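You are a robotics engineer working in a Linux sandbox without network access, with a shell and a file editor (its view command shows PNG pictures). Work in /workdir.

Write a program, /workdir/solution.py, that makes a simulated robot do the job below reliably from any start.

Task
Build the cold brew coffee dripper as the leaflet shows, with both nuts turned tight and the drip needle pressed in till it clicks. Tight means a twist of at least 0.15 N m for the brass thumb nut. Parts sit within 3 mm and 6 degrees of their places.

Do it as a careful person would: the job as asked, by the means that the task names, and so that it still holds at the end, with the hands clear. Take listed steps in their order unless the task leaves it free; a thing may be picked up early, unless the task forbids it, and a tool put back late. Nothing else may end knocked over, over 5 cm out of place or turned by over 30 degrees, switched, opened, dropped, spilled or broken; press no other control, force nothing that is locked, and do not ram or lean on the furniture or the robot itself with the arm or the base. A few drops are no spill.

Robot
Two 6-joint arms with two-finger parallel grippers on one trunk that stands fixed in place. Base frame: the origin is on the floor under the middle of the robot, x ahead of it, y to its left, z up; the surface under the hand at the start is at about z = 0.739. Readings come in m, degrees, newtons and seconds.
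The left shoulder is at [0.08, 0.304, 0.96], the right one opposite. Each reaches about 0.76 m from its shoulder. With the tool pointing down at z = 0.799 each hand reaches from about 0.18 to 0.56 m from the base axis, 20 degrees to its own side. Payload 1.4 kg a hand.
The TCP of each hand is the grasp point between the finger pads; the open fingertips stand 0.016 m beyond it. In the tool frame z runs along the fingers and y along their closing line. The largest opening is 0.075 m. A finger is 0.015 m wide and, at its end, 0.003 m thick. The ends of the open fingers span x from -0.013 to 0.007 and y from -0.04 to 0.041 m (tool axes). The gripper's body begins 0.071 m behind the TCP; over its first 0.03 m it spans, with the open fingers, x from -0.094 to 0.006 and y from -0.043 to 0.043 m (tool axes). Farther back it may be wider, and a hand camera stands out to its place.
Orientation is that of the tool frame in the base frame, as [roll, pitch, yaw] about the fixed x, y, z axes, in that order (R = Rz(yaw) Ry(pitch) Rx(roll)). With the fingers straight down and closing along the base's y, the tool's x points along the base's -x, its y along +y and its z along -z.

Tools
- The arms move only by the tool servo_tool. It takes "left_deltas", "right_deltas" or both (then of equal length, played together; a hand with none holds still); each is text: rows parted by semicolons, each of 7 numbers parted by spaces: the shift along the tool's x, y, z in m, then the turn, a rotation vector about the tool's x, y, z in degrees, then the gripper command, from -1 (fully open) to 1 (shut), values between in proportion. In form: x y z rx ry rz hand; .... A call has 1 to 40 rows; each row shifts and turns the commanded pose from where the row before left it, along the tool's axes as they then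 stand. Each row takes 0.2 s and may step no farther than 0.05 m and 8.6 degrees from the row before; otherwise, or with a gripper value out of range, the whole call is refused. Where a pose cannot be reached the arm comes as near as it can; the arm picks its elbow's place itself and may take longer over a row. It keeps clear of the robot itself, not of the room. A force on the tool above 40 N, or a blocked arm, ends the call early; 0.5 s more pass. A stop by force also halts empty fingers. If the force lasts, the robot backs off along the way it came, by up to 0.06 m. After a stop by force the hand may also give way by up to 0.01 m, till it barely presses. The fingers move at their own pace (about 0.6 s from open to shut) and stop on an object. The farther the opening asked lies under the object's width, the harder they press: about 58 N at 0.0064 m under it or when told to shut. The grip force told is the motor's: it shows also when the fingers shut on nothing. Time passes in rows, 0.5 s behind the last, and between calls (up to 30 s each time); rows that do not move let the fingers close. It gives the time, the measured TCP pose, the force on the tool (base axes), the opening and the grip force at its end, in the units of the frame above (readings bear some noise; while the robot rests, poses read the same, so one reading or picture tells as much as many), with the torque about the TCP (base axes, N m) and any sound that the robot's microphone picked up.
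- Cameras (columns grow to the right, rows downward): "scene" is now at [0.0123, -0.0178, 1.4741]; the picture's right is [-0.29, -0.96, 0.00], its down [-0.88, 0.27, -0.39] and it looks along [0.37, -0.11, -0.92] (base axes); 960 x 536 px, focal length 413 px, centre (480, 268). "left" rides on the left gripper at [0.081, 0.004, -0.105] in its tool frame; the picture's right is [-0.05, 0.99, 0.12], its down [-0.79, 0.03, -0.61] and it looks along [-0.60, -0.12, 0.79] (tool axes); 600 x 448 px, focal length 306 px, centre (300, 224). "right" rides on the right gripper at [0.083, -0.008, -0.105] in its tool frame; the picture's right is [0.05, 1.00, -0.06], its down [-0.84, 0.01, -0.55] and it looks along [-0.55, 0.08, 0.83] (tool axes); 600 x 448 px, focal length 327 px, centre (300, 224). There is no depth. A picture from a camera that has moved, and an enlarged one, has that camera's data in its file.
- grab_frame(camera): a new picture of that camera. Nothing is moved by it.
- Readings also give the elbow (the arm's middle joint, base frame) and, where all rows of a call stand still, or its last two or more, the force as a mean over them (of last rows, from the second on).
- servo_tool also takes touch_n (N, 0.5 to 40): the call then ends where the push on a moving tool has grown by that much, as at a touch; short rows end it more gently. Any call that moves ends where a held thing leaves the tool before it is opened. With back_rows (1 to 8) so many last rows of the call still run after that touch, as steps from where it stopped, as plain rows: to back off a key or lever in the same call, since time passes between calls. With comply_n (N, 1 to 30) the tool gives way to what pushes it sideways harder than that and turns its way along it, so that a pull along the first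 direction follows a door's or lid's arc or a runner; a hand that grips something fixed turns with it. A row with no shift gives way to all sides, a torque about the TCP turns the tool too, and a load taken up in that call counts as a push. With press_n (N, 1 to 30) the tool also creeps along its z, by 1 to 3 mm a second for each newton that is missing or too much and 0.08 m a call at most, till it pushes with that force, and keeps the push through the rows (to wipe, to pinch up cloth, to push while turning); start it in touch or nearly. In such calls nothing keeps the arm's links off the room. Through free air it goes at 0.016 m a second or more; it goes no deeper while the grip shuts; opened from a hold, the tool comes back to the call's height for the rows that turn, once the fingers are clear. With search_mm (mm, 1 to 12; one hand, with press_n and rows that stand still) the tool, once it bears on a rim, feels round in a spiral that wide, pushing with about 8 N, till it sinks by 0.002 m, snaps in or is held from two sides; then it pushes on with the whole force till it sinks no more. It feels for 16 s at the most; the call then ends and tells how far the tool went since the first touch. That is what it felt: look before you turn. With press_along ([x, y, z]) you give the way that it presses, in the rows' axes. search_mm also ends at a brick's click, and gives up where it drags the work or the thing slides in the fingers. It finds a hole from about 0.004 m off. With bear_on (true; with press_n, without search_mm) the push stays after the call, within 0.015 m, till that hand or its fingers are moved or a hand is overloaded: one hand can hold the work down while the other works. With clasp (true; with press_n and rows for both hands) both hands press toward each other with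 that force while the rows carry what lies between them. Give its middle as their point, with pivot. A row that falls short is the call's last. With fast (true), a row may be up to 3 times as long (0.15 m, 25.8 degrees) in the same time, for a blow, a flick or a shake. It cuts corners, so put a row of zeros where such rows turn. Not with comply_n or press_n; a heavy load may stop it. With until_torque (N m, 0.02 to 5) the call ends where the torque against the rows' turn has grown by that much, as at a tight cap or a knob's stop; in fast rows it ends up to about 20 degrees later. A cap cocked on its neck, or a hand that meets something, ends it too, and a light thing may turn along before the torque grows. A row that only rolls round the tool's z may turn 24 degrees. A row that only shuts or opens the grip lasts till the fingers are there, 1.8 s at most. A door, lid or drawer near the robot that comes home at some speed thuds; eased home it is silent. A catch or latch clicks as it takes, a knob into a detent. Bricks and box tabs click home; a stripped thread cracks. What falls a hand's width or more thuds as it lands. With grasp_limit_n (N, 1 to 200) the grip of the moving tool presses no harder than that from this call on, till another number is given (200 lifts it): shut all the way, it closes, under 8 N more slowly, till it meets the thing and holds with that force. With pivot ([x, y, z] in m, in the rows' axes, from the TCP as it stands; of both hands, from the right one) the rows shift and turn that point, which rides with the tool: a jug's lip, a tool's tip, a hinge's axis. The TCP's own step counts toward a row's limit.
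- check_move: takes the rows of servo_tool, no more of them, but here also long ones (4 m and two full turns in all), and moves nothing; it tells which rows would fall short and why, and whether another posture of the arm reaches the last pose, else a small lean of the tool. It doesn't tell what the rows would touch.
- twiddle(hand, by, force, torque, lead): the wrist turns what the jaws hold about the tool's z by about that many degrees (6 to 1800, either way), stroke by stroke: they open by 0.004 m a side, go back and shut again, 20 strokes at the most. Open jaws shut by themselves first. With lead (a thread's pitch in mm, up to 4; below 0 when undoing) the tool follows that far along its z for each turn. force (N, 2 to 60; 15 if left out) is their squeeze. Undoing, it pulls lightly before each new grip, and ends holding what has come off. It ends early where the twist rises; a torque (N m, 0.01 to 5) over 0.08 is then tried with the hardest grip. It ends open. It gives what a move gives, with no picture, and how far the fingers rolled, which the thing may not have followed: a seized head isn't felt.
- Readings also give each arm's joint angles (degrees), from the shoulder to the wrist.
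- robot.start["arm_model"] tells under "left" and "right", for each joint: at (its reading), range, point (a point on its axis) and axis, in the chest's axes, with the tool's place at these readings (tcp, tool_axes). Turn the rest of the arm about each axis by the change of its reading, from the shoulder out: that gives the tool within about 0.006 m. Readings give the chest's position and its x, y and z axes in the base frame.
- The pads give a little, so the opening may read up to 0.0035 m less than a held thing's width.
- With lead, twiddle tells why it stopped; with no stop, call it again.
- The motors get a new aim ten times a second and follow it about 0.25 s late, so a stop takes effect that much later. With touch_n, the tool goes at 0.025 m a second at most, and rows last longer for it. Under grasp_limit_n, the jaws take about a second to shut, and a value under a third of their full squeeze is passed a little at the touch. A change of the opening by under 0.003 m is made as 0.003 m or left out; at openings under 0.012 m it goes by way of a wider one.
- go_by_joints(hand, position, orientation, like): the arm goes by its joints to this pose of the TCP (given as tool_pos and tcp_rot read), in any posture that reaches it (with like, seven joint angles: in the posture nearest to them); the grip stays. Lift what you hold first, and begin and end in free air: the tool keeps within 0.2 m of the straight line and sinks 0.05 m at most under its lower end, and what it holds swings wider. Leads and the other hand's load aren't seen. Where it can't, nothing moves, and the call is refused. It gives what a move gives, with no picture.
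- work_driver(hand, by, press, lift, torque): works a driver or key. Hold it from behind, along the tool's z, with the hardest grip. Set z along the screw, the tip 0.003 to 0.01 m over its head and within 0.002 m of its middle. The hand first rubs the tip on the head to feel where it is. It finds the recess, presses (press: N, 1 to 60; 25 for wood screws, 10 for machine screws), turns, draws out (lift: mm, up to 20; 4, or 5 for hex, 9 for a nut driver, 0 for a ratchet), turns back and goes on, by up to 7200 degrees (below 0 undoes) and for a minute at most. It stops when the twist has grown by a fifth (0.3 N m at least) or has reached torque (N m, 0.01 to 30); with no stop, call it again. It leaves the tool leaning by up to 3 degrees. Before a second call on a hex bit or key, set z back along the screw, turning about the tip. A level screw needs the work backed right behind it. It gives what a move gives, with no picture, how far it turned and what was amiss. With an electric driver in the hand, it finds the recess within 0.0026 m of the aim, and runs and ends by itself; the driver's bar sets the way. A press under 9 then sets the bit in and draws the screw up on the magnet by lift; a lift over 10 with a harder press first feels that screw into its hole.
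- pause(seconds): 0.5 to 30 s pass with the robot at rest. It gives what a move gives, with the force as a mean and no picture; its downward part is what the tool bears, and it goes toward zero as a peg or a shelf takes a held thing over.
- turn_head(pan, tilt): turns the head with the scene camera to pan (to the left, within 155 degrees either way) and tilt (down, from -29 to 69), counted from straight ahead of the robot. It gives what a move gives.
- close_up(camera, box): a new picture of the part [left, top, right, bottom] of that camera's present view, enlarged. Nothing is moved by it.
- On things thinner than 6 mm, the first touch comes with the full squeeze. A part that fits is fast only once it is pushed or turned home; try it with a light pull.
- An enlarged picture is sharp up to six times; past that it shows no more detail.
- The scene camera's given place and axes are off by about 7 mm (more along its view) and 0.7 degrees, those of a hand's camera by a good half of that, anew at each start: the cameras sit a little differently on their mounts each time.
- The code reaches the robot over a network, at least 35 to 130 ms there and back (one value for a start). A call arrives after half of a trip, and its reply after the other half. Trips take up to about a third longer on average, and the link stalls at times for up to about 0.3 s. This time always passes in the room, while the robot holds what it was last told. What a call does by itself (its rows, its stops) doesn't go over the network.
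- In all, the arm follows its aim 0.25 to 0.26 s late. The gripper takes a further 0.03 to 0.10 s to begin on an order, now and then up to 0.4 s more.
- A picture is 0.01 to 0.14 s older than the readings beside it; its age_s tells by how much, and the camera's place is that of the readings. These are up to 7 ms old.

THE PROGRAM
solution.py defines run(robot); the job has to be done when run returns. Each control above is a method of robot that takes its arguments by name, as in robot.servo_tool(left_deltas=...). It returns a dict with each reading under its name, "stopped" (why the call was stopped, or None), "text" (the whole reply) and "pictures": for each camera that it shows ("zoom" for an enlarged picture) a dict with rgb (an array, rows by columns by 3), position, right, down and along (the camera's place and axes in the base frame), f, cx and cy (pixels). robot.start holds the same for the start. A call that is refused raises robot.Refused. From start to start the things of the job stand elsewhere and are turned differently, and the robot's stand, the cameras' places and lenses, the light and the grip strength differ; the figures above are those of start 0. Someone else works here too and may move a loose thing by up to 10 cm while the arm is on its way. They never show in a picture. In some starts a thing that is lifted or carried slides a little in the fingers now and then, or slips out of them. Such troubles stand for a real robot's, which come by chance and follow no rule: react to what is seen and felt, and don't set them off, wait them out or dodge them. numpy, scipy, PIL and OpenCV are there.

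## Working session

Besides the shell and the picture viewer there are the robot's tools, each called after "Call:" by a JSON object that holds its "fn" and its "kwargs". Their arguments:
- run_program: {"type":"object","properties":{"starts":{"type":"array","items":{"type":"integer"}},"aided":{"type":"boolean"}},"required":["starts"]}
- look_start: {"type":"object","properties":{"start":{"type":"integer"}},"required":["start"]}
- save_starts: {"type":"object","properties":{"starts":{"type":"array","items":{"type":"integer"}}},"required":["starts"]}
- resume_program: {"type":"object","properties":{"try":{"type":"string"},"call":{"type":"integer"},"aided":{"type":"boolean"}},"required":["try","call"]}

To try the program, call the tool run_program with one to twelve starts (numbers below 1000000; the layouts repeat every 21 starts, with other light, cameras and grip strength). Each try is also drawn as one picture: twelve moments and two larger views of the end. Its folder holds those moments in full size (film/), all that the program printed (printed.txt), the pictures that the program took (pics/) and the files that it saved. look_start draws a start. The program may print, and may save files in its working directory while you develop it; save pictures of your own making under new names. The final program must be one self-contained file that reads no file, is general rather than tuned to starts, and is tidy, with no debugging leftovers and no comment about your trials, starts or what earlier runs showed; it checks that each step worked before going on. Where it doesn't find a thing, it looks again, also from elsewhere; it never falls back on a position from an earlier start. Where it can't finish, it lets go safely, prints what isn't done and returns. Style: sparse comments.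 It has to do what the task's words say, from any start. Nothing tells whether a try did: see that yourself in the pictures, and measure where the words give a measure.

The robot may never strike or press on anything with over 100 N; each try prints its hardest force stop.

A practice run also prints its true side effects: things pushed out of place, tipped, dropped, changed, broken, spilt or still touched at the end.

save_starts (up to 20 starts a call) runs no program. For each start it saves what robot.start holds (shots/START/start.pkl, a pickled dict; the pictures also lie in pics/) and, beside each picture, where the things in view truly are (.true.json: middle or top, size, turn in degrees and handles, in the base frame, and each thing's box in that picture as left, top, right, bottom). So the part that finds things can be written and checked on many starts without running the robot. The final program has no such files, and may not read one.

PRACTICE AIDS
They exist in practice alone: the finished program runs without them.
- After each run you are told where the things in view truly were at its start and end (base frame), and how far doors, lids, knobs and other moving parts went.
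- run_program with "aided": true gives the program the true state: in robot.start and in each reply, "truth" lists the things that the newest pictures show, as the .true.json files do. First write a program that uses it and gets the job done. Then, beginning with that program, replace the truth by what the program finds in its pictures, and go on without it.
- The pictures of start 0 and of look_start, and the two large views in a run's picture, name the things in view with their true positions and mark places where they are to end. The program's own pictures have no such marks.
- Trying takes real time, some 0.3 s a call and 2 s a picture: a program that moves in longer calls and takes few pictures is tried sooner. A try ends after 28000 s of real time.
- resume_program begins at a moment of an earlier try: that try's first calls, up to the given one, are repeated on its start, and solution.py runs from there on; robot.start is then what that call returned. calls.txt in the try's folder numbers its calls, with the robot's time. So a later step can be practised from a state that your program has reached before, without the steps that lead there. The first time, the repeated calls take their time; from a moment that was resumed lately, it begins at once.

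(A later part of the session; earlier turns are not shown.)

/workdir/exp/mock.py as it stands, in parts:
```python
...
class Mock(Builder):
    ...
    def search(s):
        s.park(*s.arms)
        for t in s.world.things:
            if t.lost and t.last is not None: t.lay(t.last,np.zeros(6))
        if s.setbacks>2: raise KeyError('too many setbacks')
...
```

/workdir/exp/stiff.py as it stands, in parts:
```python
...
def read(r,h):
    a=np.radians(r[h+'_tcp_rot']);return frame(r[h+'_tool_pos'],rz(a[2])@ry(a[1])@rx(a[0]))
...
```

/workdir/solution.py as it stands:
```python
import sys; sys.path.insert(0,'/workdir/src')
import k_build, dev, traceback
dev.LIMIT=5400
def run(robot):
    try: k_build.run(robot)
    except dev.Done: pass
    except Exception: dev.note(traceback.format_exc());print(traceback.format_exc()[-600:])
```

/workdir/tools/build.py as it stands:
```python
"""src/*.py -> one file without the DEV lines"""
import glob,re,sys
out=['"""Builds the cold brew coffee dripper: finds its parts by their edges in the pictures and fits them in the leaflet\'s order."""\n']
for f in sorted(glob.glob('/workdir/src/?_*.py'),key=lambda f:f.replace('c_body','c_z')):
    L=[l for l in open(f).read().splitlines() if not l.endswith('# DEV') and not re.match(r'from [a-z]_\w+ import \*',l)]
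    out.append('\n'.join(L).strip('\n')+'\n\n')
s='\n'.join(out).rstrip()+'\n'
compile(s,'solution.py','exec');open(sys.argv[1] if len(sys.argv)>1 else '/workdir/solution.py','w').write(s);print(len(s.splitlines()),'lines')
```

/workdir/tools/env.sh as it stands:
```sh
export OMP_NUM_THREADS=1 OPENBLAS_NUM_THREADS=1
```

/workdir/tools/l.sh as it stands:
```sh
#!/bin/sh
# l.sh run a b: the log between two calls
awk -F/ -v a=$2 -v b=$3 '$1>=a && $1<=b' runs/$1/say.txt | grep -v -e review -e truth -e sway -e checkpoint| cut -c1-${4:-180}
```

```bash
cd /workdir && tools/l.sh 055_start536 240 320 200; echo; tools/l.sh 055_start531 205 260 200 | head -40
```

```text
240/372/444   down 19.5 [0.45 0.43 19.2 ] [6.7 -7.8 1.5]
241/374/446   down 12.5 [0.35 -0.01 12.37] [6.3 -5.7 1.5]
242/375/449   down 5.5 [0.7 -0.31 5.47] [-3.3 3. -3.1]
243/377/452   down -1.5 [-0.27 0.42 0.45] [-0.7 3.5 4.1]
247/380/460     sight#80 amber,shelf,long,long,funnel,base 0.75 0.72 0.56/834 0.70/1359 z2 14 d [-0.22 -0.89 0.02]
247/380/460     sight#81 filter 0.65 0.61 0.59 0.63/148 0.70/146 z2 4 d [0.21 -0.02 0.5 ]
247/380/460   seated True [-0.04 0.29 0.4 ] 0.0817
247/380/462 plan dish 2.05 left [7. 54. 78. 24. 0. 0.] lean 24 24 home
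250/390/468     sight#82 dish 0.80 0.64/320 0.82/239 z2 6 d [0.41 0.39 -0.07]
252/393/470    settle [0.6 0.3 -0.09] 0.274 [0. 0. 0. 0. 0. 0.]
253/395/471  gap 0 57.3 [-0.57 0.58 0.37]
256/399/474 SETBACK Astray('the fingers missed the dish')
267/406/484 find dish 1.09 (0.75 1.00 0.87 0.00) [628. 454.] 1.08 (0.75 1.00 0.87 0.00) [616. 442.] 0.76 (0.45 1.00 0.65 0.00) [600. 450.] 0.65 (0.40 1.00 0.50 0.00) [604. 430.]
268/406/486     sight#83 amber,shelf,long,long,funnel,base 0.82 0.73/1623 z2 5 d [0.16 -0.06 0.01]
268/406/487 plan dish 2.38 left [14. 61. 67. 21. 0. 0.] lean 31 31 home
271/413/491     sight#84 dish 0.81 0.65/343 0.84/234 z2 8 d [-1.26 1.07 -0.89]
273/416/493    settle [0.88 -1.69 -0.62] 0.275 [0. 0. 0. 0. 0. 0.]
274/418/494    settle [0.69 1.2 0.09] 0.243 [-0.02 -0.03 -0.1 0.27 0.01 0.03]
275/420/495  gap 56.2 57.3 [-1.11 1.65 0.51]
279/427/507     sight#85 amber,shelf,long,long,funnel,base 0.76 0.57/646 0.71/1025 z2 4 d [0.13 -0.36 0.29]
279/427/507     sight#86 dish 0.76 0.67/327 0.85/39 z2 1 d [-0.24 0.09 -0.87]
283/431/514     sight#87 amber,shelf,long,long,funnel,base 0.76 0.57/617 0.72/968 z2 3 d [0.02 0.35 -0.7 ]
283/431/514     sight#88 dish 0.76 0.67/325 0.90/24 z2 4 d [0.13 0.1 0.08]
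283/431/514   lined up [-1.13 0.14 12.39] 0.199
286/434/519     sight#89 amber,shelf,long,long,funnel,base 0.76 0.57/612 0.73/937 z2 3 d [-0.3 -0.29 -0.17]
286/434/519     sight#90 dish 0.76 0.68/325 0.83/20 z2 1 d [-0.04 -0.02 0.05]
286/434/519   lined up [-0.3 0.3 10.08] 0.2
287/436/522   down 2.5 [0.57 -0.33 0.89] [-4.9 6.7 -1.3]
288/438/526   down -1.5 [4.07 -4.03 0.84] [2.3 -2.5 7.8]
292/440/536     sight#91 amber,shelf,long,long,funnel,base 0.76 0.57/641 0.71/1027 z2 6 d [0.34 -0.4 0.23]
292/440/536     sight#92 dish 0.56 0.73 0.67/322 0.90/20 z2 1 d [-0.12 0.42 -0.06]
296/444/542     sight#93 amber,shelf,long,long,funnel,base 0.75 0.56/620 0.72/932 z2 4 d [0.2 0.39 -0.83]
296/444/542     sight#94 dish 0.74 0.67/323 0.00/0 z2 1 d [-0.08 -0. -0.05]
296/444/542   lined up [-1.21 0.18 13.15] 0.31
299/447/547     sight#95 amber,shelf,long,long,funnel,base 0.75 0.55/609 0.72/912 z2 2 d [0.1 -0.24 0.35]
299/447/547     sight#96 dish 0.76 0.68/324 0.00/0 z2 0 d [-0.03 0.01 0.05]
299/447/547   lined up [-0.29 0.36 8.92] 0.0446
300/449/551   down 2.5 [0.01 0.34 0.72] [-3.5 3. 2.2]
301/450/556   down -1.5 [5.65 -5.89 1.11] [2.9 -1.7 8.9]
305/453/566     sight#97 amber,shelf,long,long,funnel,base 0.75 0.56/632 0.71/997 z2 4 d [0.13 -0.29 -0.12]
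305/453/567     sight#98 dish 0.48 0.74 0.70/318 0.00/0 z2 1 d [-0.5 0.29 -0.06]
305/453/567 SETBACK Setback('the dish has shifted in the fingers')
308/456/571 leaving dish 6.02 False
310/462/579     sight#99 dish 0.72 0.70 0.65/318 z2 1 d [-0.03 0.08 0.1 ]
313/467/588 plan dish 2.44 left [-27. 41. 100. 23. 0. 0.] lean 16 16 home
316/474/593     sight#100 dish 0.78 0.64/335 0.83/173 z2 4 d [-0.45 -0.12 -0.63]
318/478/595    settle [-0.11 0.34 -0.62] 0.215 [0. 0. 0. 0. 0. 0.]
319/479/597  gap 56.2 57.3 [0.07 0.44 0.58]

205/348/412   down 12.5 [0.03 -0.69 11.77] [8.7 6.9 1.6]
206/350/415   down 5.5 [-0.26 -1.1 3.69] [6.3 6.1 1.2]
207/351/418   down -1.5 [2.17 1.06 0.89] [2.2 1.5 4.5]
211/354/424     sight#68 long,long,funnel,cup,base 0.87 0.75/291 0.88/759 z2 4 d [-0.57 0.23 -1.07]
211/354/424     sight#69 shelf 0.80 0.75/262 0.86/344 z2 6 d [0.19 0.2 0.43]
211/354/424   seated True [0.29 0.1 0.4 ] 0.301
211/354/424 SETBACK Astray("the amber isn't to be seen")
222/363/440 find amber 0.97 (0.70 1.00 0.54 0.00) [720. 490.] 0.96 (0.70 1.00 0.54 0.00) [708. 478.] 0.88 (0.65 1.00 0.54 0.00) [686. 463.] lying 0.81 (0.65 1.00 0.53 0.00) [669. 451.] lying
223/363/445     sight#70 shelf,long,long,funnel,cup,base 0.88 0.88/1185 z2 4 d [-0.01 -0.12 0.1 ]
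223/363/445 plan amber 3.17 left [15. 71. 42. 19. 0. 0.] lean 48 48 home
226/376/450     sight#71 amber 0.87 0.59/738 0.69/572 z2 4 d [-1.62 1.02 -1.47]
230/378/453     sight#72 amber 0.88 0.60/738 0.68/600 z2 2 d [-0.03 -0.99 0.09]
231/381/455    settle [-0.16 -0.06 -0.4 ] 0.0848 [0. 0. 0. 0. 0. 0.]
232/382/456  gap 56 56.9 [-0.24 0.4 0.42]
236/390/466     sight#73 shelf,long,long,funnel,cup,base 0.75 0.67/312 0.78/645 z2 5 d [0.95 0.4 0.58]
236/390/466     sight#74 amber 0.86 0.63/724 0.62/357 z2 2 d [-0.16 0.01 0.04]
240/393/471     sight#75 shelf,long,long,funnel,cup,base 0.76 0.66/313 0.80/650 z2 4 d [-0.09 -0.37 -0.69]
240/393/471     sight#76 amber 0.87 0.63/724 0.65/330 z2 3 d [-0.09 0.03 -0.11]
240/393/471   lined up [-3.89 1.5 30.77] 0.825
243/396/475     sight#77 shelf,long,long,funnel,cup,base 0.77 0.69/297 0.80/647 z2 4 d [-0.15 -0.27 -0.8 ]
243/396/475     sight#78 amber 0.87 0.63/724 0.63/330 z2 3 d [-0.06 0.01 -0.02]
243/396/475   lined up [-0.92 0.08 30.73] 0.535
244/398/477   down 24.5 [-0. 0.09 23.16] [0.3 0.4 1.9]
245/400/479   down 17.5 [-0.79 0.38 15.61] [-3. 1.7 -0.2]
246/401/482   down 10.5 [-0.44 0.23 9.03] [0.2 0.2 2.6]
247/403/485   down 3.5 [-0.23 0.17 1.44] [-2.9 2.2 -0.6]
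248/404/487   down -1.5 [4.37 -2.11 2.01] [-0.1 0.6 5.9]
252/408/494     sight#79 shelf,long,long,funnel,cup,base 0.78 0.69/500 0.82/692 z2 6 d [0.18 -0.53 0.01]
252/408/495     sight#80 amber 0.84 0.61/473 0.61/207 z2 5 d [-0.43 0.61 0.55]
252/408/495   seated True [-0.33 0.49 0.32] 0.223
252/408/496 plan filter 4.98 right [19. 42. 97. -2. 0. -0.] lean 43 43 home
256/420/505     sight#81 filter 0.75 0.75/219 0.79/132 z2 8 d [-0.71 -1.66 -0.34]
258/424/507    settle [-0.99 0.36 -0.56] 0.39 [0. 0. 0. 0. 0. 0.]
259/425/508  gap 11.5 12.6 [0.67 0.58 -0.11]
```

```bash
cd /workdir && tools/l.sh 055_start532 450 660 160 | grep -v sight | head -150
```

```text
451/674/959   stroke 4.49 [0.09 -0.07 0.06] 22.5 8.1 [4.55 0.53 2.96]
453/681/978   stroke 4.26 [0.03 -0.03 0.1 ] 22.4 11.2 [6.03 -0.45 4.05]
455/688/994   stroke 4.03 [0.03 0.06 0.07] 23 14.1 [2.29 0.61 -0.23]
457/694/1013   stroke 3.79 [0.07 0.04 0.05] 23.3 15.4 [3.58 -0.62 1.79]
459/701/1030   stroke 3.56 [0.02 0.03 0.13] 23 13.8 [1.89 -0. -0.02]
461/708/1048   stroke 3.33 [0.06 -0.02 0.11] 22.6 7.7 [2.68 1.02 -0.67]
463/714/1064   stroke 3.09 [0.05 0.02 0.05] 22.5 9.8 [4.07 0.39 1.79]
465/721/1082   stroke 2.86 [0.05 -0.05 0.11] 22.9 16.9 [3.49 -0.04 1.84]
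467/728/1101   stroke 2.63 [0.02 -0.02 0.1 ] 23.3 15.6 [5.34 0.45 3.05]
470/731/1108   seated True [-0.03 -0.02 -3.51] 0.205
471/736/1122   stroke 2.49 [0.05 -0.01 0.07] 22.7 16.9 [1.13 -1. 0.5 ]
473/743/1140   stroke 2.26 [-0.04 -0.04 0.07] 22.5 9 [3.9 -1.7 3.26]
475/749/1156   stroke 2.02 [0.04 -0.02 0.1 ] 22.7 17.1 [5.11 -1.28 1.54]
477/755/1172   stroke 1.79 [0.08 -0.05 0.11] 23.3 15.1 [1.75 -0.03 -1.2 ]
479/764/1199   stroke 1.56 [0.07 -0.01 0.06] 22.7 10.6 [4.63 -0.36 3.08]
481/773/1223   stroke 1.32 [0.01 -0.07 0.09] 22.5 7.4 [4.64 0.05 2.87]
483/783/1254   stroke 1.09 [0.02 -0.01 0.11] 22.5 9 [3.1 -1.8 2.54]
485/792/1279   stroke 0.857 [0.06 -0.03 0.08] 22.5 9.6 [2. -0.91 -0.52]
487/800/1303   stroke 0.624 [0.01 -0.05 0.1 ] 22.5 8.8 [4.54 -0.66 1.37]
489/809/1328   stroke 0.391 [0.07 -0.05 0.12] 22.5 9.3 [2.35 -0.28 0.65]
491/818/1359   stroke 0.157 [0.09 -0.03 0.16] 22.7 11 [4.7 -1.15 2.36]
493/826/1378 STOP stopped in row 8 (right hand): the held thing left the tool; the commanded pose is now the measured one
500/831/1395   seated True [-0.39 -0.3 -5.4 ] 0.741
500/831/1395 SETBACK Setback("the nut isn't between the fingers")
511/841/1408 screw right lean 43 sweep 84
513/849/1415   seated True [-0.03 -0.09 -5.61] 0.49
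514/852/1416    settle [1.94 1.9 3.48] 0.68 [0. 0. 0. 0. 0. 0.]
515/854/1420    settle [-1.92 0.37 -2.43] 0.54 [-0.04 -0.15 0.85 -0.18 0.04 -0.04]
516/856/1423    settle [-1.3 -0.26 -1.88] 0.312 [-0.12 -0.1 0.39 -0.12 0.07 0.25]
517/858/1432 STOP stopped in row 3 (right hand): the torque grew by the amount asked; the commanded pose is now the measured one
521/862/1446   tighten 0.0966 [-0.01 0.08 0.13] -114
522/863/1449   tighten 0.137 [0.07 0.08 0.22] -115
523/864/1453   tighten 0.151 [0.07 0.11 0.24] -116
524/865/1456   tighten 0.147 [0.09 0.1 0.23] -117
525/866/1459   tighten 0.178 [-0.02 0.02 0.25] -118
526/867/1463   tighten 0.154 [0.18 -0.08 0.24] -120
527/868/1467   tighten 0.209 [-0.06 0.07 0.3 ] -120
528/869/1471   tighten 0.241 [-0.03 0.09 0.3 ] -121
529/870/1474   tighten 0.212 [-0.05 0.1 0.3 ] -123
530/871/1477   tighten 0.248 [-0.04 0.1 0.37] -124
531/872/1481   tighten 0.29 [0.03 -0.05 0.36] -125
534/873/1488   misfit 9.79 [-1.27 1.59 -0. ]
535/876/1498   back -0.107 [-0.04 -0.12 -0.08]
538/877/1506   misfit -0.159 [-0.28 1.37 -0. ]
542/882/1517   seated True [-0.04 0.05 -5.73] 0.526
544/882/1519   misfit 0.67 [-0.16 0.83 -0. ]
544/882/1520 plan nut 3.38 right [-4. 20. 158. -41. -0. -0.] lean 43 43 home
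548/893/1527    settle [-2.15 -0.16 -1.19] 0.345 [0. 0. 0. 0. 0. 0.]
549/895/1528    settle [-0.96 -0.27 -0.97] 0.36 [0.1 -0.06 -0.26 0.15 -0.18 0.08]
550/896/1529  gap 22.4 23.3 [1.28 -0.31 0.07]
558/908/1548   lined up [-1.62 -0.6 5.71] 0.878
561/911/1552   lined up [-1.74 -0.04 9.84] 0.596
564/913/1556   lined up [-1.51 -1.05 8.7 ] 0.158
567/916/1560   lined up [-0.73 -0.6 9.47] 0.168
568/918/1563   down 1.5 [-0.04 -0.07 3.8 ] [-1. -0.9 -2.7]
569/919/1567   down -1.5 [0.72 0.61 0.36] [9.4 9.1 4.6]
573/923/1574   seated True [-0.29 0.03 -0.08] 0.109
573/923/1575 screw left lean 31 sweep 124
577/936/1585   seated True [-0.32 -0.12 -0.18] 0.215
578/938/1586    settle [0.01 0.74 0.29] 0.144 [0. 0. 0. 0. 0. 0.]
579/941/1597   stroke 5.82 [0.12 -0.04 0.07] 23.1 15.1 [0.54 0.11 -1.13]
581/949/1615   stroke 5.48 [0.04 -0.03 0.12] 22.6 7.7 [0.96 -1. -0.72]
583/956/1634   stroke 5.13 [0.01 -0.07 0.09] 23 13.5 [0.88 -2.57 0.62]
585/964/1653   stroke 4.79 [0.06 -0.03 0.13] 23.1 15 [-0.07 -1.7 -0.29]
587/971/1672   stroke 4.44 [0.04 -0.04 0.11] 22.6 7.9 [0.65 -3.47 0.27]
589/978/1690   stroke 4.1 [0.04 -0.08 0.1 ] 23.1 14.9 [0.97 -1.22 -2.82]
591/986/1709   stroke 3.75 [0.06 -0.05 0.1 ] 22.7 14.7 [-0.67 -1.31 -1.14]
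593/993/1729   stroke 3.41 [0.09 -0.02 0.09] 22.5 9.1 [-0.05 -1.5 -0.54]
595/1000/1746   stroke 3.06 [0.03 -0.06 0.14] 23.1 15.2 [1.16 -0.51 -2.24]
597/1008/1765   stroke 2.72 [0.08 -0.07 0.07] 22.7 14.8 [-0.39 -1.76 -1.65]
601/1012/1770   seated True [0.22 -0.62 -3.38] 0.0274
602/1017/1786   stroke 2.62 [0.02 -0.04 0.08] 22.5 8.5 [-0.53 -2.04 1.01]
606/1021/1791   seated True [0.29 -0.54 -3.63] 0.0577
607/1026/1807   stroke 2.37 [0.11 -0.1 0.1 ] 23.1 14.3 [0.28 -0.98 -1.42]
609/1034/1823   stroke 2.03 [0.08 -0.05 0.09] 22.9 14.9 [0.03 -0.41 -1.51]
611/1044/1849   stroke 1.68 [0.06 -0.07 0.07] 22.5 11 [0.11 -0.83 -1.05]
613/1054/1874   stroke 1.34 [0.03 -0.09 0.08] 23.3 12.7 [-0.73 -2.18 -0.4 ]
615/1065/1909   stroke 0.994 [0.06 -0.04 0.12] 22.9 12 [-0.6 0.73 -1.76]
617/1074/1934   stroke 0.65 [0.05 -0.07 0.08] 22.5 9.6 [-0.49 -1.04 -0.75]
619/1084/1963   stroke 0.305 [0.04 -0.06 0.09] 23.3 13.2 [-0.5 -1.67 0.68]
621/1094/1989   stroke 9.68e-14 [0.02 -0.09 0.1 ] 22.7 12.2 [-0.41 -2.65 -0.66]
623/1104/2013 STOP stopped in row 14 (left hand): the torque grew by the amount asked; the commanded pose is now the measured one
627/1107/2026   tighten 0.0888 [-0.01 -0.15 0.17] 130
628/1108/2030   tighten 0.174 [-0.05 -0.16 0.25] 130
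629/1109/2033   tighten 0.21 [0.02 -0.14 0.26] 129
630/1110/2038   tighten 0.23 [-0.01 -0.13 0.31] 128
631/1111/2041   tighten 0.23 [0.01 -0.09 0.31] 126
632/1112/2045   tighten 0.252 [0.05 -0.12 0.33] 125
633/1113/2048   tighten 0.282 [-0.02 -0.14 0.35] 124
636/1114/2055   misfit 4.79 [-4.37 -1.67 -0. ]
637/1117/2064   back -0.126 [0.01 0.06 -0.1 ]
640/1118/2070   misfit 0.407 [-0.3 -0.24 -0. ]
644/1122/2079   seated True [0.24 -0.09 -5.74] 0.00836
646/1122/2081   misfit 0.498 [-1.34 -0.42 -0. ]
646/1122/2082 plan flask 2.59 right [73. 67. 57. 4. -0. -0.] lean 52 52 home
652/1147/2099    settle [-0.32 -0.66 -0.44] 0.311 [0. 0. 0. 0. 0. 0.]
653/1148/2100  gap 56.2 57.3 [1.57 0.14 0.41]
```

```bash
cd /workdir && . tools/env.sh && python - <<'E'
import glob,re,numpy as np,collections
C=collections.defaultdict(list)
for f in glob.glob('runs/05[0-9]_*/say.txt'):
    kind=None;prev=None
    for l in open(f):
        m=re.search(r'(?:plan|leaving) (\w+)',l)
        if m: kind=m.group(1)
        m=re.search(r'down (\S+) \[([^\]]*)\] \[([^\]]*)\]',l)
        if m:
            h=float(m.group(1));o=np.array(m.group(2).split(),float);F=np.array(m.group(3).split(),float)
            if h==-1.5: C[kind].append((np.hypot(*o[:2]),o[2],prev[2] if prev is not None else np.nan,F[2]))
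            prev=o
        if 'lined up' in l: prev=None
for k,v in C.items():
    v=np.array(v);print(k,len(v),'drift>5:',(v[:,0]>5).sum(),'>3.5:',(v[:,0]>3.5).sum(),'z',v[:,1].mean().round(2),v[:,1].std().round(2),'prev',np.nanmean(v[:,2]).round(1), 'prev where >3.5',v[v[:,0]>3.5,2].round(1))
E
```

```text
cup 44 drift>5: 0 >3.5: 0 z -0.03 0.48 prev 3.5 prev where >3.5 []
beaker 43 drift>5: 0 >3.5: 0 z 0.46 0.55 prev 3.3 prev where >3.5 []
funnel 42 drift>5: 0 >3.5: 1 z 0.17 0.79 prev 4.9 prev where >3.5 [3.8]
long 80 drift>5: 0 >3.5: 0 z 0.17 0.48 prev 2.4 prev where >3.5 []
shelf 78 drift>5: 0 >3.5: 0 z 0.36 0.79 prev 4.1 prev where >3.5 []
amber 44 drift>5: 4 >3.5: 14 z 0.71 0.77 prev 3.1 prev where >3.5 [6.  1.1 1.3 1.6 2.7 0.9 2.4 3.2 2.4 2.6 2.4 2.8 2.9 1.4]
filter 38 drift>5: 0 >3.5: 3 z 0.55 0.48 prev 5.3 prev where >3.5 [6.  4.2 5.7]
dish 43 drift>5: 5 >3.5: 9 z 0.73 0.51 prev 2.2 prev where >3.5 [3.  0.9 0.7 2.2 1.6 2.  0.9 0.2 0.7]
short 75 drift>5: 1 >3.5: 3 z 0.38 0.59 prev 2.4 prev where >3.5 [0.6 2.3 2.3]
nut 79 drift>5: 5 >3.5: 7 z 0.39 1.12 prev 1.8 prev where >3.5 [3.2 3.3 3.2 3.4 2.9 4.2 1.4]
flask 35 drift>5: 0 >3.5: 1 z 0.7 0.4 prev 4.2 prev where >3.5 [1.3]
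lid 35 drift>5: 0 >3.5: 0 z 0.61 0.37 prev 6.6 prev where >3.5 []
```

```bash
cd /workdir && . tools/env.sh && mkdir -p bak/src055 && cp src/*.py bak/src055/ && python tools/build.py && python -c "import solution" && sed -n 1,560p solution.py
```

```text
2780 lines
"""Builds the cold brew coffee dripper: finds its parts by their edges in the pictures and fits them in the leaflet's order."""

from collections import namedtuple
from contextlib import contextmanager, suppress
from copy import copy
from functools import cached_property, lru_cache, partial
from itertools import combinations, islice, product

import cv2
import numpy as np
from scipy.spatial import ConvexHull

UP = np.array([0.0, 0.0, 1.0])
DEG = np.pi / 180
MM = 0.001


# ---------------------------------------------------------------- geometry

def unit(v):
    return v / (np.linalg.norm(v, axis=-1, keepdims=True) + 1e-12)


def norm(v):
    return float(np.linalg.norm(v))


def rot(vec):
    return cv2.Rodrigues(np.asarray(vec, float))[0]


def rotvec(R):
    w = np.array([R[2, 1] - R[1, 2], R[0, 2] - R[2, 0], R[1, 0] - R[0, 1]]) / 2
    sin, cos = norm(w), (np.trace(R) - 1) / 2
    if cos < -0.99:
        return cv2.Rodrigues(np.ascontiguousarray(R))[0].ravel()
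    return w * (np.arctan2(sin, cos) / sin if sin > 1e-9 else 1.0)


def about(k, a):
    i, j = (k + 1) % 3, (k + 2) % 3
    R = np.zeros(np.shape(a) + (3, 3))
    R[..., k, k], R[..., i, i], R[..., j, i] = 1, np.cos(a), np.sin(a)
    R[..., j, j], R[..., i, j] = R[..., i, i], -R[..., j, i]
    return R


rx, ry, rz = (partial(about, k) for k in range(3))


def frame(p=(0, 0, 0), R=np.eye(3)):
    p = np.asarray(p, float)
    T = np.zeros((p.shape[:-1] or R.shape[:-2]) + (4, 4))
    T[..., :3, :3], T[..., :3, 3], T[..., 3, 3] = R, p, 1
    return T


def inv(T):
    return frame(-T[:3, :3].T @ T[:3, 3], T[:3, :3].T)


def apply(T, P):
    return np.asarray(P, float) @ T[:3, :3].T + T[:3, 3]


def shifted(T, d):
    return frame(T[..., :3, 3] + d, T[..., :3, :3])


def raised(T, h):
    return shifted(T, UP * h)


def swung(T, R, pivot):
    return frame(pivot, R) @ shifted(T, -pivot)


def blend(A, B, t):
    turn = rotvec(A[:3, :3].T @ B[:3, :3])
    return frame(A[:3, 3] + t * (B[:3, 3] - A[:3, 3]), A[:3, :3] @ rot(t * turn))


def gap_between(A, B):
    return norm(A[:3, 3] - B[:3, 3]), norm(rotvec(A[:3, :3].T @ B[:3, :3]))


def wrap(a, period=2 * np.pi):
    return (a + period / 2) % period - period / 2


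def yaw_of(T):
    return float(np.arctan2(T[1, 0], T[0, 0]))


def tilt_of(T):
    return float(np.arccos(np.clip(T[2, 2], -1, 1)))


def heading(a):
    return np.array([np.cos(a), np.sin(a), 0.0])


def twist(v):
    return frame(v[:3], rot(v[3:6]))


def scaled(s):
    return np.diag([s, s, s, 1.0])


# ---------------------------------------------------------------- kinematics

SIDE = {'left': 1, 'right': -1}
TOOL_DOWN = np.diag([-1.0, 1.0, -1.0])
WRIST_TO_TCP = np.array([0.044, 0.0, 0.1663])
UPPER_ARM, FOREARM, FOREARM_RISE = 0.264, np.hypot(0.245, 0.06), np.arctan2(0.06, 0.245)
JOINT_LOW = np.array([-140, -88, 15, -88, -88, -118]) * DEG
JOINT_HIGH = np.array([140, 118, 175, 88, 88, 118]) * DEG


def shoulder(hand):
    return np.array([0.06, 0.3 * SIDE[hand], 0.96])


def bearing(hand, p):
    d = np.asarray(p)[:2] - shoulder(hand)[:2]
    return float(np.arctan2(d[1], d[0]))


def tool_axes(yaw, lean):
    """Fingers leaning from straight down toward the heading `yaw`, closing line level."""
    return rz(yaw) @ ry(-lean) @ TOOL_DOWN


def chain(hand, q):
    """Tool pose, and a point on and the direction of each joint's axis; q may be a stack of postures."""
    q = np.moveaxis(q, -1, 0)
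    Z = rz(q[0])
    lift = shoulder(hand) + 0.02 * Z[..., 0]
    elbow = lift + UPPER_ARM * (Z @ ry(q[1]))[..., 2]
    bend = elbow + Z @ ry(q[1] + q[2] - np.pi / 2) @ (0.245, 0, 0.06)
    B = Z @ ry(q[1] + q[2] + q[3] - np.pi)
    wrist = bend - 0.074 * B[..., 2]
    R = B @ rx(q[4]) @ rz(q[5]) @ TOOL_DOWN
    points = np.stack([lift - 0.02 * Z[..., 0], lift, elbow, bend, wrist, wrist], -2)
    axes = np.stack([Z[..., 2], Z[..., 1], Z[..., 1], Z[..., 1], B[..., 0], -R[..., 2]], -2)
    return frame(wrist + R @ WRIST_TO_TCP, R), points, axes


def forward(hand, q):
    return chain(hand, q)[0]


def inverse(hand, T):
    """Elbow-up joint angles; out of reach, they lie beyond the joints' ends."""
    R = T[..., :3, :3]
    x, y, z = np.moveaxis(T[..., :3, 3] - R @ WRIST_TO_TCP - shoulder(hand), -1, 0)
    q1 = np.arctan2(y, x)
    M = rz(-q1) @ R @ TOOL_DOWN
    pitch = np.arctan2(M[..., 0, 2], M[..., 2, 2])
    q5 = -np.arcsin(np.clip(M[..., 1, 2], -1, 1))
    q6 = np.arctan2(M[..., 1, 0], M[..., 1, 1])
    out = np.hypot(x, y) - 0.02 + 0.074 * np.sin(pitch)
    up = z + 0.074 * np.cos(pitch)
    cos = (out ** 2 + up ** 2 - UPPER_ARM ** 2 - FOREARM ** 2) / (2 * UPPER_ARM * FOREARM)
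    fold = np.arccos(np.clip(cos, -1, 1))
    q2 = np.arctan2(out, up) - np.arctan2(FOREARM * np.sin(fold), UPPER_ARM + FOREARM * np.cos(fold))
    q3 = fold + FOREARM_RISE
    return np.stack([q1, q2, q3, pitch + np.pi - q2 - q3, q5, q6], -1)


def within_reach(q):
    """The posture with the hand drawn toward the shoulder as far as it takes to keep the elbow bent."""
    return q + np.maximum(JOINT_LOW[2] + 4 * DEG - q[..., 2:3], 0) * (0, -0.49, 1, -0.51, 0, 0)


def leeway(q, beyond=0.0):
    """How far the joints are from their ends; a nearly straight elbow counts threefold."""
    return np.min(np.minimum((q + beyond - JOINT_LOW) / (1, 1, 3, 1, 1, 1), JOINT_HIGH + beyond - q), -1)


# ---------------------------------------------------------------- shapes

SLACK = 0.05 * MM


class Wall:
    """A convex outline, scaled along an upward profile of (size, height) corners in mm."""

    def __init__(self, outline, profile, centre=(0, 0), sharp=False):
        self.round = outline is None
        if self.round:
            a = np.arange(48) * np.pi / 24
            outline = np.c_[np.cos(a), np.sin(a)]
        self.outline = np.asarray(outline, float)
        self.profile = np.array(profile, float) * MM
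        self.centre = np.array(centre, float) * MM
        self.sharp = sharp
        self.sides = np.roll(self.outline, -1, 0) - self.outline
        self.normals = unit(self.sides[:, ::-1] * (1, -1))
        self.offsets = np.sum(self.normals * self.outline, 1)

    def sizes_at(self, z):
        for (a, z0), (b, z1) in zip(self.profile, self.profile[1:]):
            if z0 < z < z1:
                return a, b
        return None

    def loop(self, size, z, step):
        ends = np.cumsum(np.linalg.norm(self.sides, axis=1))
        count = 4 * max(6, int(ends[-1] * size / step / 4))
        at = (np.arange(count) + 0.5) * ends[-1] / count
        k = np.searchsorted(ends, at)
        along = unit(self.sides[k])
        xy = (self.outline[k] + self.sides[k] - along * (ends[k] - at)[:, None]) * size + self.centre
        return np.c_[xy, np.full(count, z), along, np.zeros(count)]

    def uprights(self, eye, step):
        """Upright edges: a sharp outline's corners, or else the two contours seen from the eye."""
        found = []
        to_eye = eye[:2] - self.centre
        for (a, z0), (b, z1) in zip(self.profile, self.profile[1:]):
            if z1 - z0 < 2.5 * MM:
                continue
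            if self.sharp:
                spots = self.outline
            elif self.round:
                cos = (a + (b - a) * (eye[2] - z0) / (z1 - z0)) / (norm(to_eye) + 1e-9)
                if abs(cos) > 0.97:
                    continue
                angles = np.arctan2(to_eye[1], to_eye[0]) + np.arccos(cos) * np.array([-1, 1])
                spots = np.c_[np.cos(angles), np.sin(angles)]
            else:
                facing = self.normals @ to_eye > self.offsets * a
                spots = self.outline[facing != np.roll(facing, 1)]
            count = max(2, int((z1 - z0) / step))
            t = (np.arange(count)[:, None] + 0.5) / count
            for spot in spots:
                low, high = np.r_[spot * a + self.centre, z0], np.r_[spot * b + self.centre, z1]
                found.append(np.c_[low + t * (high - low), np.tile(unit(high - low), (count, 1))])
        return found

    def outside(self, xy, size):
        """Signed distance of points from the outline."""
        if self.round:
            return np.linalg.norm(xy - self.centre, axis=-1) - size
        return np.max((xy - self.centre) @ self.normals.T - self.offsets * size, -1)

    def clip(self, start, way, size):
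        """The stretch of each line that runs inside the outline."""
        start = start - self.centre
        if not self.round:
            return clip_planes(start, way, self.normals, self.offsets * size - SLACK)
        a, b = np.sum(way * way, 1) + 1e-15, np.sum(start * way, 1)
        root = b * b - a * (np.sum(start * start, 1) - (size - SLACK) ** 2)
        half = np.where(root > 0, np.sqrt(np.abs(root)), -1.0)
        return (-b - half) / a, (-b + half) / a


def clip_planes(start, way, normals, offsets):
    rate = way @ normals.T
    rate[np.abs(rate) < 1e-12] = 1e-12
    t = (offsets - start @ normals.T) / rate
    return np.where(rate < 0, t, -np.inf).max(1), np.where(rate > 0, t, np.inf).min(1)


class Piece:
    """One outer wall less the walls of its holes."""

    def __init__(self, outer, *holes, clear=False, rings=(), step=2 * MM):
        self.outer, self.clear, self.step = outer, clear, step
        self.walls = (outer,) + holes
        loops = [w.loop(size, z, step) for w in self.walls for size, z in w.profile]
        loops += [outer.loop(outer.profile[-1, 0], z * MM, 2 * step) for z in rings]
        self.loops = np.vstack(loops)
        self.corners = np.vstack([np.c_[outer.outline * size + outer.centre, np.full(len(outer.outline), z)]
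                                  for size, z in outer.profile])
        levels = np.unique(np.concatenate([w.profile[:, 1] for w in self.walls]))
        self.slabs = []
        for z0, z1 in zip(levels, levels[1:]):
            z = (z0 + z1) / 2
            self.slabs.append((z0, z1, outer.sizes_at(z), [(h, h.sizes_at(z)) for h in holes if h.sizes_at(z)]))

    def edges(self, eye):
        return np.vstack([self.loops] + [e for w in self.walls for e in w.uprights(eye, self.step)])

    def hides(self, P, eye):
        hidden = np.zeros(len(P), bool)
        way = eye - P
        way[np.abs(way[:, 2]) < 1e-9, 2] = 1e-9
        for z0, z1, sizes, holes in () if self.clear else self.slabs:
            ta, tb = (z0 + SLACK - P[:, 2]) / way[:, 2], (z1 - SLACK - P[:, 2]) / way[:, 2]
            t0, t1 = self.outer.clip(P[:, :2], way[:, :2], min(sizes))
            t0 = np.maximum(np.maximum(t0, np.minimum(ta, tb)), 0)
            t1 = np.minimum(np.minimum(t1, np.maximum(ta, tb)), 1)
            k = np.flatnonzero((t1 > t0) & ~hidden)
            for hole, widths in holes:
                if len(k):
                    ends = [hole.outside(P[k, :2] + t[k, None] * way[k, :2], max(widths)) for t in (t0, t1)]
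                    k = k[np.maximum(*ends) > SLACK]
            hidden[k] = True
        return hidden

    def distance(self, P):
        nearest = np.full(len(P), np.inf)
        for z0, z1, sizes, holes in self.slabs:
            aside = self.outer.outside(P[:, :2], max(sizes))
            for hole, widths in holes:
                aside = np.maximum(aside, -hole.outside(P[:, :2], min(widths)))
            above = np.maximum(z0 - P[:, 2], P[:, 2] - z1)
            nearest = np.minimum(nearest, np.where((aside > 0) & (above > 0), np.hypot(aside, above), np.maximum(aside, above)))
        return nearest


class Domed(Piece):
    """A cylinder with a rounded top, of which only the contour shows."""

    def __init__(self, radius, side, height, *holes):
        super().__init__(turned((radius, 0), (radius, side), (0.7 * radius, height)), *holes, step=1.5 * MM)
        self.centre, self.axes = UP * side * MM, np.array([radius, radius, height - side]) * MM

    def edges(self, eye):
        edges, to_eye = super().edges(eye), (eye - self.centre) / self.axes
        across = unit(np.cross(to_eye, UP))
        axes, a = np.array([across, np.cross(across, unit(to_eye))]), np.linspace(0.1, np.pi - 0.1, 22)
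        contour = to_eye / (to_eye @ to_eye) + np.c_[np.cos(a), np.sin(a)] @ axes
        along = unit(np.c_[-np.sin(a), np.cos(a)] @ axes * self.axes)
        return np.vstack([edges[edges[:, 2] < self.centre[2] - SLACK], np.c_[self.centre + contour * self.axes, along]])

    def hides(self, P, eye):
        return super().hides(P, eye) & ((P[:, 2] < self.centre[2]) | (np.linalg.norm((P - self.centre) / self.axes, axis=1) > 1.1))


class Solid:
    """The convex hull of corners in mm, with those of its edges that show well."""

    def __init__(self, corners, lines=()):
        self.corners = np.array(corners, float) * MM
        planes = np.unique(ConvexHull(self.corners).equations.round(7), axis=0)
        self.normals, self.offsets = planes[:, :3], -planes[:, 3]
        rows = [np.zeros((0, 6))]
        for a, b, count in lines:
            a, b, t = np.multiply(a, MM), np.multiply(b, MM), (np.arange(count)[:, None] + 0.5) / count
            rows.append(np.c_[a + t * (b - a), np.tile(unit(b - a), (count, 1))])
        self.lines = np.vstack(rows)

    def edges(self, eye):
        return self.lines

    def hides(self, P, eye):
        t0, t1 = clip_planes(P, eye - P, self.normals, self.offsets - SLACK)
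        return np.minimum(t1, 1) > np.maximum(t0, 0)

    def distance(self, P):
        return np.max(P @ self.normals.T - self.offsets, 1)


class Balls:
    def __init__(self, balls):
        self.centres, self.radii = balls[:, :3], balls[:, 3]
        self.corners = np.vstack([self.centres + np.outer(self.radii, 1.8 * d) for d in np.r_[np.eye(3), -np.eye(3)]])

    def hides(self, P, eye):
        way, to = P - eye, self.centres - eye
        length = np.linalg.norm(way, axis=1, keepdims=True)
        along = way @ to.T / length
        return np.any((np.sum(to * to, 1) - along ** 2 < self.radii ** 2) & (along > 0) & (along < length), 1)

    def distance(self, P):
        return np.min(np.linalg.norm(P[:, None] - self.centres, axis=2) - self.radii, 1)


class Shape:
    """A union of pieces, with its origin in the middle of its foot."""

    def __init__(self, *pieces):
        self.pieces = pieces
        self.corners = np.vstack([p.corners for p in pieces])
        self.low, self.high = self.corners.min(0), self.corners.max(0)
        self.height = self.high[2]
        self.radius = np.linalg.norm(self.corners[:, :2], axis=1).max()
        self.middle = (self.low + self.high) / 2
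        self.reach = np.linalg.norm(self.corners - self.middle, axis=1).max()

    def edges(self, eye):
        """Rows of point and direction along every edge."""
        return np.vstack([p.edges(eye) for p in self.pieces])

    def hides(self, P, eye):
        way, to = unit(P - eye), self.middle - eye
        near = np.flatnonzero(to @ to - (way @ to) ** 2 < self.reach ** 2)
        hidden = np.zeros(len(P), bool)
        for piece in self.pieces if len(near) else ():
            hidden[near] |= piece.hides(P[near], eye)
        return hidden

    def distance(self, P):
        return np.min([p.distance(P) for p in self.pieces], 0)

    @cached_property
    def skin(self):
        """Points spread over the surface."""
        counts = np.minimum(np.ceil((self.high - self.low) / (1.5 * MM)).astype(int) + 1, 70)
        axes = [np.linspace(a, b, n) for a, b, n in zip(self.low, self.high, counts)]
        P = np.stack(np.meshgrid(*axes), -1).reshape(-1, 3)
        P = P[np.random.default_rng(0).permutation(len(P))[:30000]]
        inner = np.all([self.distance(P + d * 1.6 * MM) < 1e-6 for d in np.r_[np.eye(3), -np.eye(3)]], 0)
        P = np.vstack([self.corners, P[(self.distance(P) < 1e-6) & ~inner]])
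        return P[np.unique(np.round(P / (10 * MM)), axis=0, return_index=True)[1]]


def turned(*profile):
    return Wall(None, profile)


def square(*profile, x=0):
    return Wall([(1, -1), (1, 1), (-1, 1), (-1, -1)], profile, (x, 0), sharp=True)


def block(length, width, height, y=0):
    outline = np.array([(1, -1), (1, 1), (-1, 1), (-1, -1)]) * (length / 2, width / 2)
    return Piece(Wall(outline, [(1, 0), (1, height)], (0, y), sharp=True), step=4 * MM)


def plate(discs, height, facets):
    a = np.arange(facets) * 2 * np.pi / facets
    points = np.vstack([np.c_[x + r * np.cos(a), y + r * np.sin(a)] for x, y, r in discs])
    return Wall(points[ConvexHull(points).vertices], [(1, 0), (1, height)])


SPAN = 72
SHAPES = {
    'base': Shape(Piece(plate([(x, y, 14) for x in (-86, 86) for y in (-48, 48)], 26, 16),
                        turned((30.5, 12), (30.5, 25), (31.5, 26)),
                        *[square((6.3, 12), (6.3, 25), (7.3, 26), x=x) for x in (-SPAN, SPAN)], step=3 * MM)),
    'shelf': Shape(Piece(plate([(0, 0, 36), (SPAN, 0, 17), (-SPAN, 0, 17)], 10, 24),
                         turned((22.5, 0), (22.5, 9), (23.5, 10)),
                         *[square((6.6, 0), (6.6, 9), (7.6, 10), x=x) for x in (-SPAN, SPAN)], step=3 * MM)),
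    'cup': Shape(Piece(turned((29, 0), (30, 1), (30, 31.8)), turned((26.6, 4), (26.6, 31), (27.6, 31.8)))),
    'beaker': Shape(Piece(turned((24.2, 0), (26, 2), (26, 84.7)), turned((23, 4), (23, 84.7)),
                          clear=True, rings=(35, 47, 59, 71))),
    'funnel': Shape(Piece(turned((20.4, 0), (22.4, 2), (22.4, 8), (28, 8), (28, 22.7)),
                          turned((2.7, 0), (2.7, 3), (19.2, 3), (19.2, 11), (25, 15), (25.3, 22.7)))),
    'long': Shape(Piece(square((5, 0), (6, 1), (6, 13), (11, 13), (11, 132), (6, 132), (6, 154), (5, 155)), step=3 * MM)),
    'amber': Shape(Piece(turned((20.2, 0), (22, 2), (22, 28), (27, 28), (27, 62.7)),
                         turned((18.8, 4), (18.8, 31), (24, 34), (24, 62.7)), clear=True)),
    'filter': Shape(Piece(turned((17, 0), (18, 1), (18, 4), (2, 4), (2, 37), (6, 39), (6, 49), (5, 50)))),
    'dish': Shape(Piece(turned((22, 0), (23.4, 1.5), (23.4, 6), (28, 6), (28, 17.7)),
                        turned((20.3, 2.6), (20.3, 9), (25.6, 12), (25.6, 17.7)))),
    'short': Shape(Piece(square((11, 0), (11, 70), (6, 70), (6, 77), (5, 78)), square((6.4, 0), (6.4, 14))),
                   Piece(turned((3, 78), (3, 89), (2, 90)), step=0.7 * MM)),
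    'nut': Shape(Domed(12.5, 11, 16, turned((3.2, 0), (3.2, 11)))),
    'flask': Shape(Piece(turned((20.2, 0), (22, 2), (22, 22), (30, 22), (30, 76.6)),
                         turned((19, 3), (19, 25), (27, 28), (27, 76.6)), clear=True, rings=(35.7, 46, 56.5, 67)),
                   Piece(turned((7.8, 3), (7.8, 16)), turned((3, 3), (3, 12), (6, 16)))),
    'needle': Shape(Piece(turned((1.5, 0), (3, 2), (3, 80.5), (6.3, 80.5), (6.3, 98), (4.4, 100)))),
    'lid': Shape(Piece(turned((24.8, 0), (26.4, 1.6), (26.4, 6), (30, 6), (30, 15), (29, 16)),
                       turned((9.2, 0), (7.7, 1.4), (7.7, 16)))),
    'rack': Shape(block(220, 60, 18.8)),
    'rest': Shape(block(184, 10.5, 15.5, -40), block(184, 10.5, 15.5, 40), block(10.5, 69.5, 6)),
    'leaflet': Shape(Solid([(x, y, z) for y in (-226, 226) for x, z in ((-2, 0), (156, 274), (175, 0))])),
}


# ---------------------------------------------------------------- the robot's own body

OPEN, EMPTY = 0.075, 0.5 * MM
TIPS, PADS = np.array([0, 0, 0.016]), np.array([-0.003, 0, 0.008])
FINGER_FRONT = 5.3
# Sections of a finger in mm: z, x of its back edge, y of its inner and of its outer face.
FINGER = np.array([(16, -7, 0, 3.2), (2, -19.3, 0, 5.8), (-10, -30.2, 0.3, 8), (-21.6, -40.8, 1, 12.5),
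                   (-39.7, -60, 2.2, 19.7), (-54, -96, 3.2, 24.5), (-64, -96, 3.5, 24.5)])
FINGER_LINES = [((5.3, 3.4, 15.2), (5.4, 7.9, -10.2), 14), ((5.4, 7.9, -10.2), (6.1, 22.8, -47.5), 16),
                ((-7.7, 0.4, 14.8), (-16.7, 0.3, 4.8), 4), ((-16.7, 0.3, 4.8), (-44.4, 2.2, -25.5), 16),
                ((5.5, 0.6, 16.3), (5.6, 1.8, 16.4), 3), ((4, 3.8, -52.8), (-12, 3.8, -52.8), 6)]
CROSSBAR = ((7.3, -30, -63.9), (6.1, -15, -62.6), 8)


def finger_shape(side):
    def section(z, back, inner, outer):
        return [(x, side * y, z) for x in (FINGER_FRONT + 0.7, back - 0.7) for y in (inner - 0.3, outer + 0.7)]
    return Shape(*[Solid(section(*FINGER[a]) + section(*FINGER[b])) for a, b in ((0, 2), (2, 4), (4, 5), (5, 6))])


def finger_outline(hand, gap):
    """The edges of both fingers that the hand's own camera sees."""
    lines = []
    for side in (-1, 1):
        for a, b, count in FINGER_LINES + [CROSSBAR] * (side == SIDE[hand]):
            lines.append((*[(x, side * (y + gap / 2 / MM), z) for x, y, z in (a, b)], count))
    return Shape(Solid(CARRIAGE.corners / MM - (0, 0, 10), lines))


FINGERS = {side: finger_shape(side) for side in (-1, 1)}
CARRIAGE = Shape(Solid(list(product((-94, 6), (-45, 45), (-92, -63)))))
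PLINTH = Shape(Solid(list(product((-200, 162), (-432, 432), (0, 858)))))
TRUNK = Shape(*PLINTH.pieces, Solid(list(product((-120, 10), (-60, 60), (858, 1500)))),
              *[Piece(Wall(None, [(62, 858), (62, 980)], (60, y))) for y in (-300, 300)])


@lru_cache(None)
def hand_balls(gap_mm):
    """Centres and radii of balls that fill the gripper, in the tool frame."""
    balls = []
    for z in (15, 11, 6, 0, -7, -15, -24, -34, -44, -55):
        back, inner, outer = (np.interp(-z, -FINGER[:, 0], FINGER[:, k]) for k in (1, 2, 3))
        r = (outer - inner) / 2
        for x in np.linspace(FINGER_FRONT - r, back + r, 2 + int((FINGER_FRONT - back - 2 * r) / max(6, 1.3 * r))):
            balls += [(x, side * (gap_mm / 2 + inner + r), z, r) for side in (-1, 1)]
    balls += [(x, y, -78, 16) for x in (-80, -56, -32, -8) for y in (-36, -12, 12, 36)]
    balls += [(-44, 0, z, 31) for z in (-110, -140, -170, -195)] + [(-70, 0, -102, 22)]
    return np.array(balls) * MM


FINGER_BALLS, LINK_BALLS = len(hand_balls(0)) - 21, 11


def camera_balls(mount):
    """Balls that fill a hand camera and its stalk, in the tool frame."""
    housing = mount[:3, 3] - 0.028 * mount[:3, 2]
    stalk = np.linspace((-0.012, 0, -0.127), housing, 10)[:-1]
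    return np.vstack([np.c_[stalk, np.full(len(stalk), 0.008)], np.r_[housing, 0.02]])


def with_radii(centres, radii):
    return np.concatenate([centres, np.broadcast_to(radii, centres.shape[:-1])[..., None]], -1)


def link_balls(points, axes):
    """Balls that fill the wrist, the forearm and the upper arm."""
    lift, elbow, bend, wrist = np.moveaxis(points, -2, 0)[1:5]
    centres = np.stack([wrist + 0.06 * axes[..., 4, :], (bend + wrist) / 2 + 0.04 * axes[..., 4, :],
                        *np.linspace(bend, elbow, 7), *np.linspace(elbow, lift, 5)[1:3]], -2)
    return with_radii(centres, np.r_[0.038, 0.04, np.full(9, 0.046)])


def moved_balls(T, balls):
    return with_radii(balls[:, :3] @ np.swapaxes(T[..., :3, :3], -1, -2) + T[..., None, :3, 3], balls[:, 3])


# ---------------------------------------------------------------- fitting shapes to pictures

OPPONENT = np.array([[0.3, 0.5, 0.2], [0.9, -0.9, 0.0], [0.35, 0.35, -0.7]], np.float32)


def sample(image, uv):
    uv = uv.astype(np.float32)
    return cv2.remap(image, uv[..., 0], uv[..., 1], cv2.INTER_LINEAR, borderMode=cv2.BORDER_REPLICATE)


def edge_strength(slope, light):
    contrast = (slope / (0.8 + 0.012 * light)) ** 2
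    return contrast / (1 + contrast)


class Picture:
    def __init__(self, data, camera=None):
        self.camera = camera
        self.rgb = np.asarray(data['rgb'], np.uint8)
        self.f = float(data['f'])
```

```bash
cd /workdir && . tools/env.sh && (python -m pyflakes solution.py 2>&1 | head); grep -n '#' solution.py | cut -c1-170; echo; grep -n -i -E 'note\(|dev\b|truth|open\(|pickle|start [0-9]|trial|debug|print\(' solution.py | cut -c1-160; python - <<'E'
import ast,collections,re
s=open('solution.py').read();t=ast.parse(s)
words=collections.Counter(re.findall(r'\w+',s))
for n in ast.walk(t):
    if isinstance(n,(ast.FunctionDef,ast.ClassDef)) and words[n.name]<2: print('unused def',n.name)
    if isinstance(n,ast.FunctionDef):
        st={x.id for x in ast.walk(n) if isinstance(x,ast.Name) and isinstance(x.ctx,ast.Store)}|{a.arg for a in n.args.args}
        ld={x.id for x in ast.walk(n) if isinstance(x,ast.Name) and isinstance(x.ctx,ast.Load)}
        if st-ld-{'_','self'}: print(n.name,st-ld-{'_','self'})
for n in t.body:
    if isinstance(n,ast.Assign):
        for x in ast.walk(n.targets[0]):
            if isinstance(x,ast.Name) and words[x.id]<2: print('unused const',x.id)
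    if isinstance(n,(ast.Import,ast.ImportFrom)):
        for a in n.names:
            if words[a.asname or a.name]<2: print('unused import',a.name)
print(max(map(len,s.splitlines())))
E
```

```text
python3.13: No module named pyflakes
18:# ---------------------------------------------------------------- geometry
111:# ---------------------------------------------------------------- kinematics
182:# ---------------------------------------------------------------- shapes
465:# ---------------------------------------------------------------- the robot's own body
470:# Sections of a finger in mm: z, x of its back edge, y of its inner and of its outer face.
541:# ---------------------------------------------------------------- fitting shapes to pictures
760:# ---------------------------------------------------------------- what is believed about the robot and the things
1124:# ---------------------------------------------------------------- finding things
1129:# Brightness, redness and blueness, as logarithms, and how far they stray.
1143:# The share of the table's departure from its usual colour that is due to light and camera.
1145:# Where parts are stored, and how many mm their foot is over the table there.
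1481:# ---------------------------------------------------------------- planning
1483:# Width of each part where it is held, and the heights over its foot that suit the fingertips, in mm.
1490:# The leaflet's steps, in mm: the part, its place along the base, the height of its foot over the base's foot, how far
1491:# over that it first passes another part, where the snug fit begins, and the earlier steps whose parts take it.
1631:# The tool's pose at the part, the part's pose, the open hand's pose clear of it, the width that is held, the opening,
1632:# the lift that frees the part, and whether this is where the part belongs.
1690:# ---------------------------------------------------------------- moving
1844:# ---------------------------------------------------------------- looking
1999:# ---------------------------------------------------------------- choosing what to move where
2269:# ---------------------------------------------------------------- building
2273:# How far a part may sit off in the fingers: across the pads, along the closing line and along its own axis.

2777:        print('The dripper is built.')
2779:        print(f'Stopped, as {setback}. Not done:', ', '.join(step.kind for step in STEPS[len(job.built):]))
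edges {'eye'}
unused def find_leaflet
unused def find_base
unused def find_rack
unused def find_rest
unused def find_needle
unused def find_shelf
plan_leaving {'extra'}
136
```

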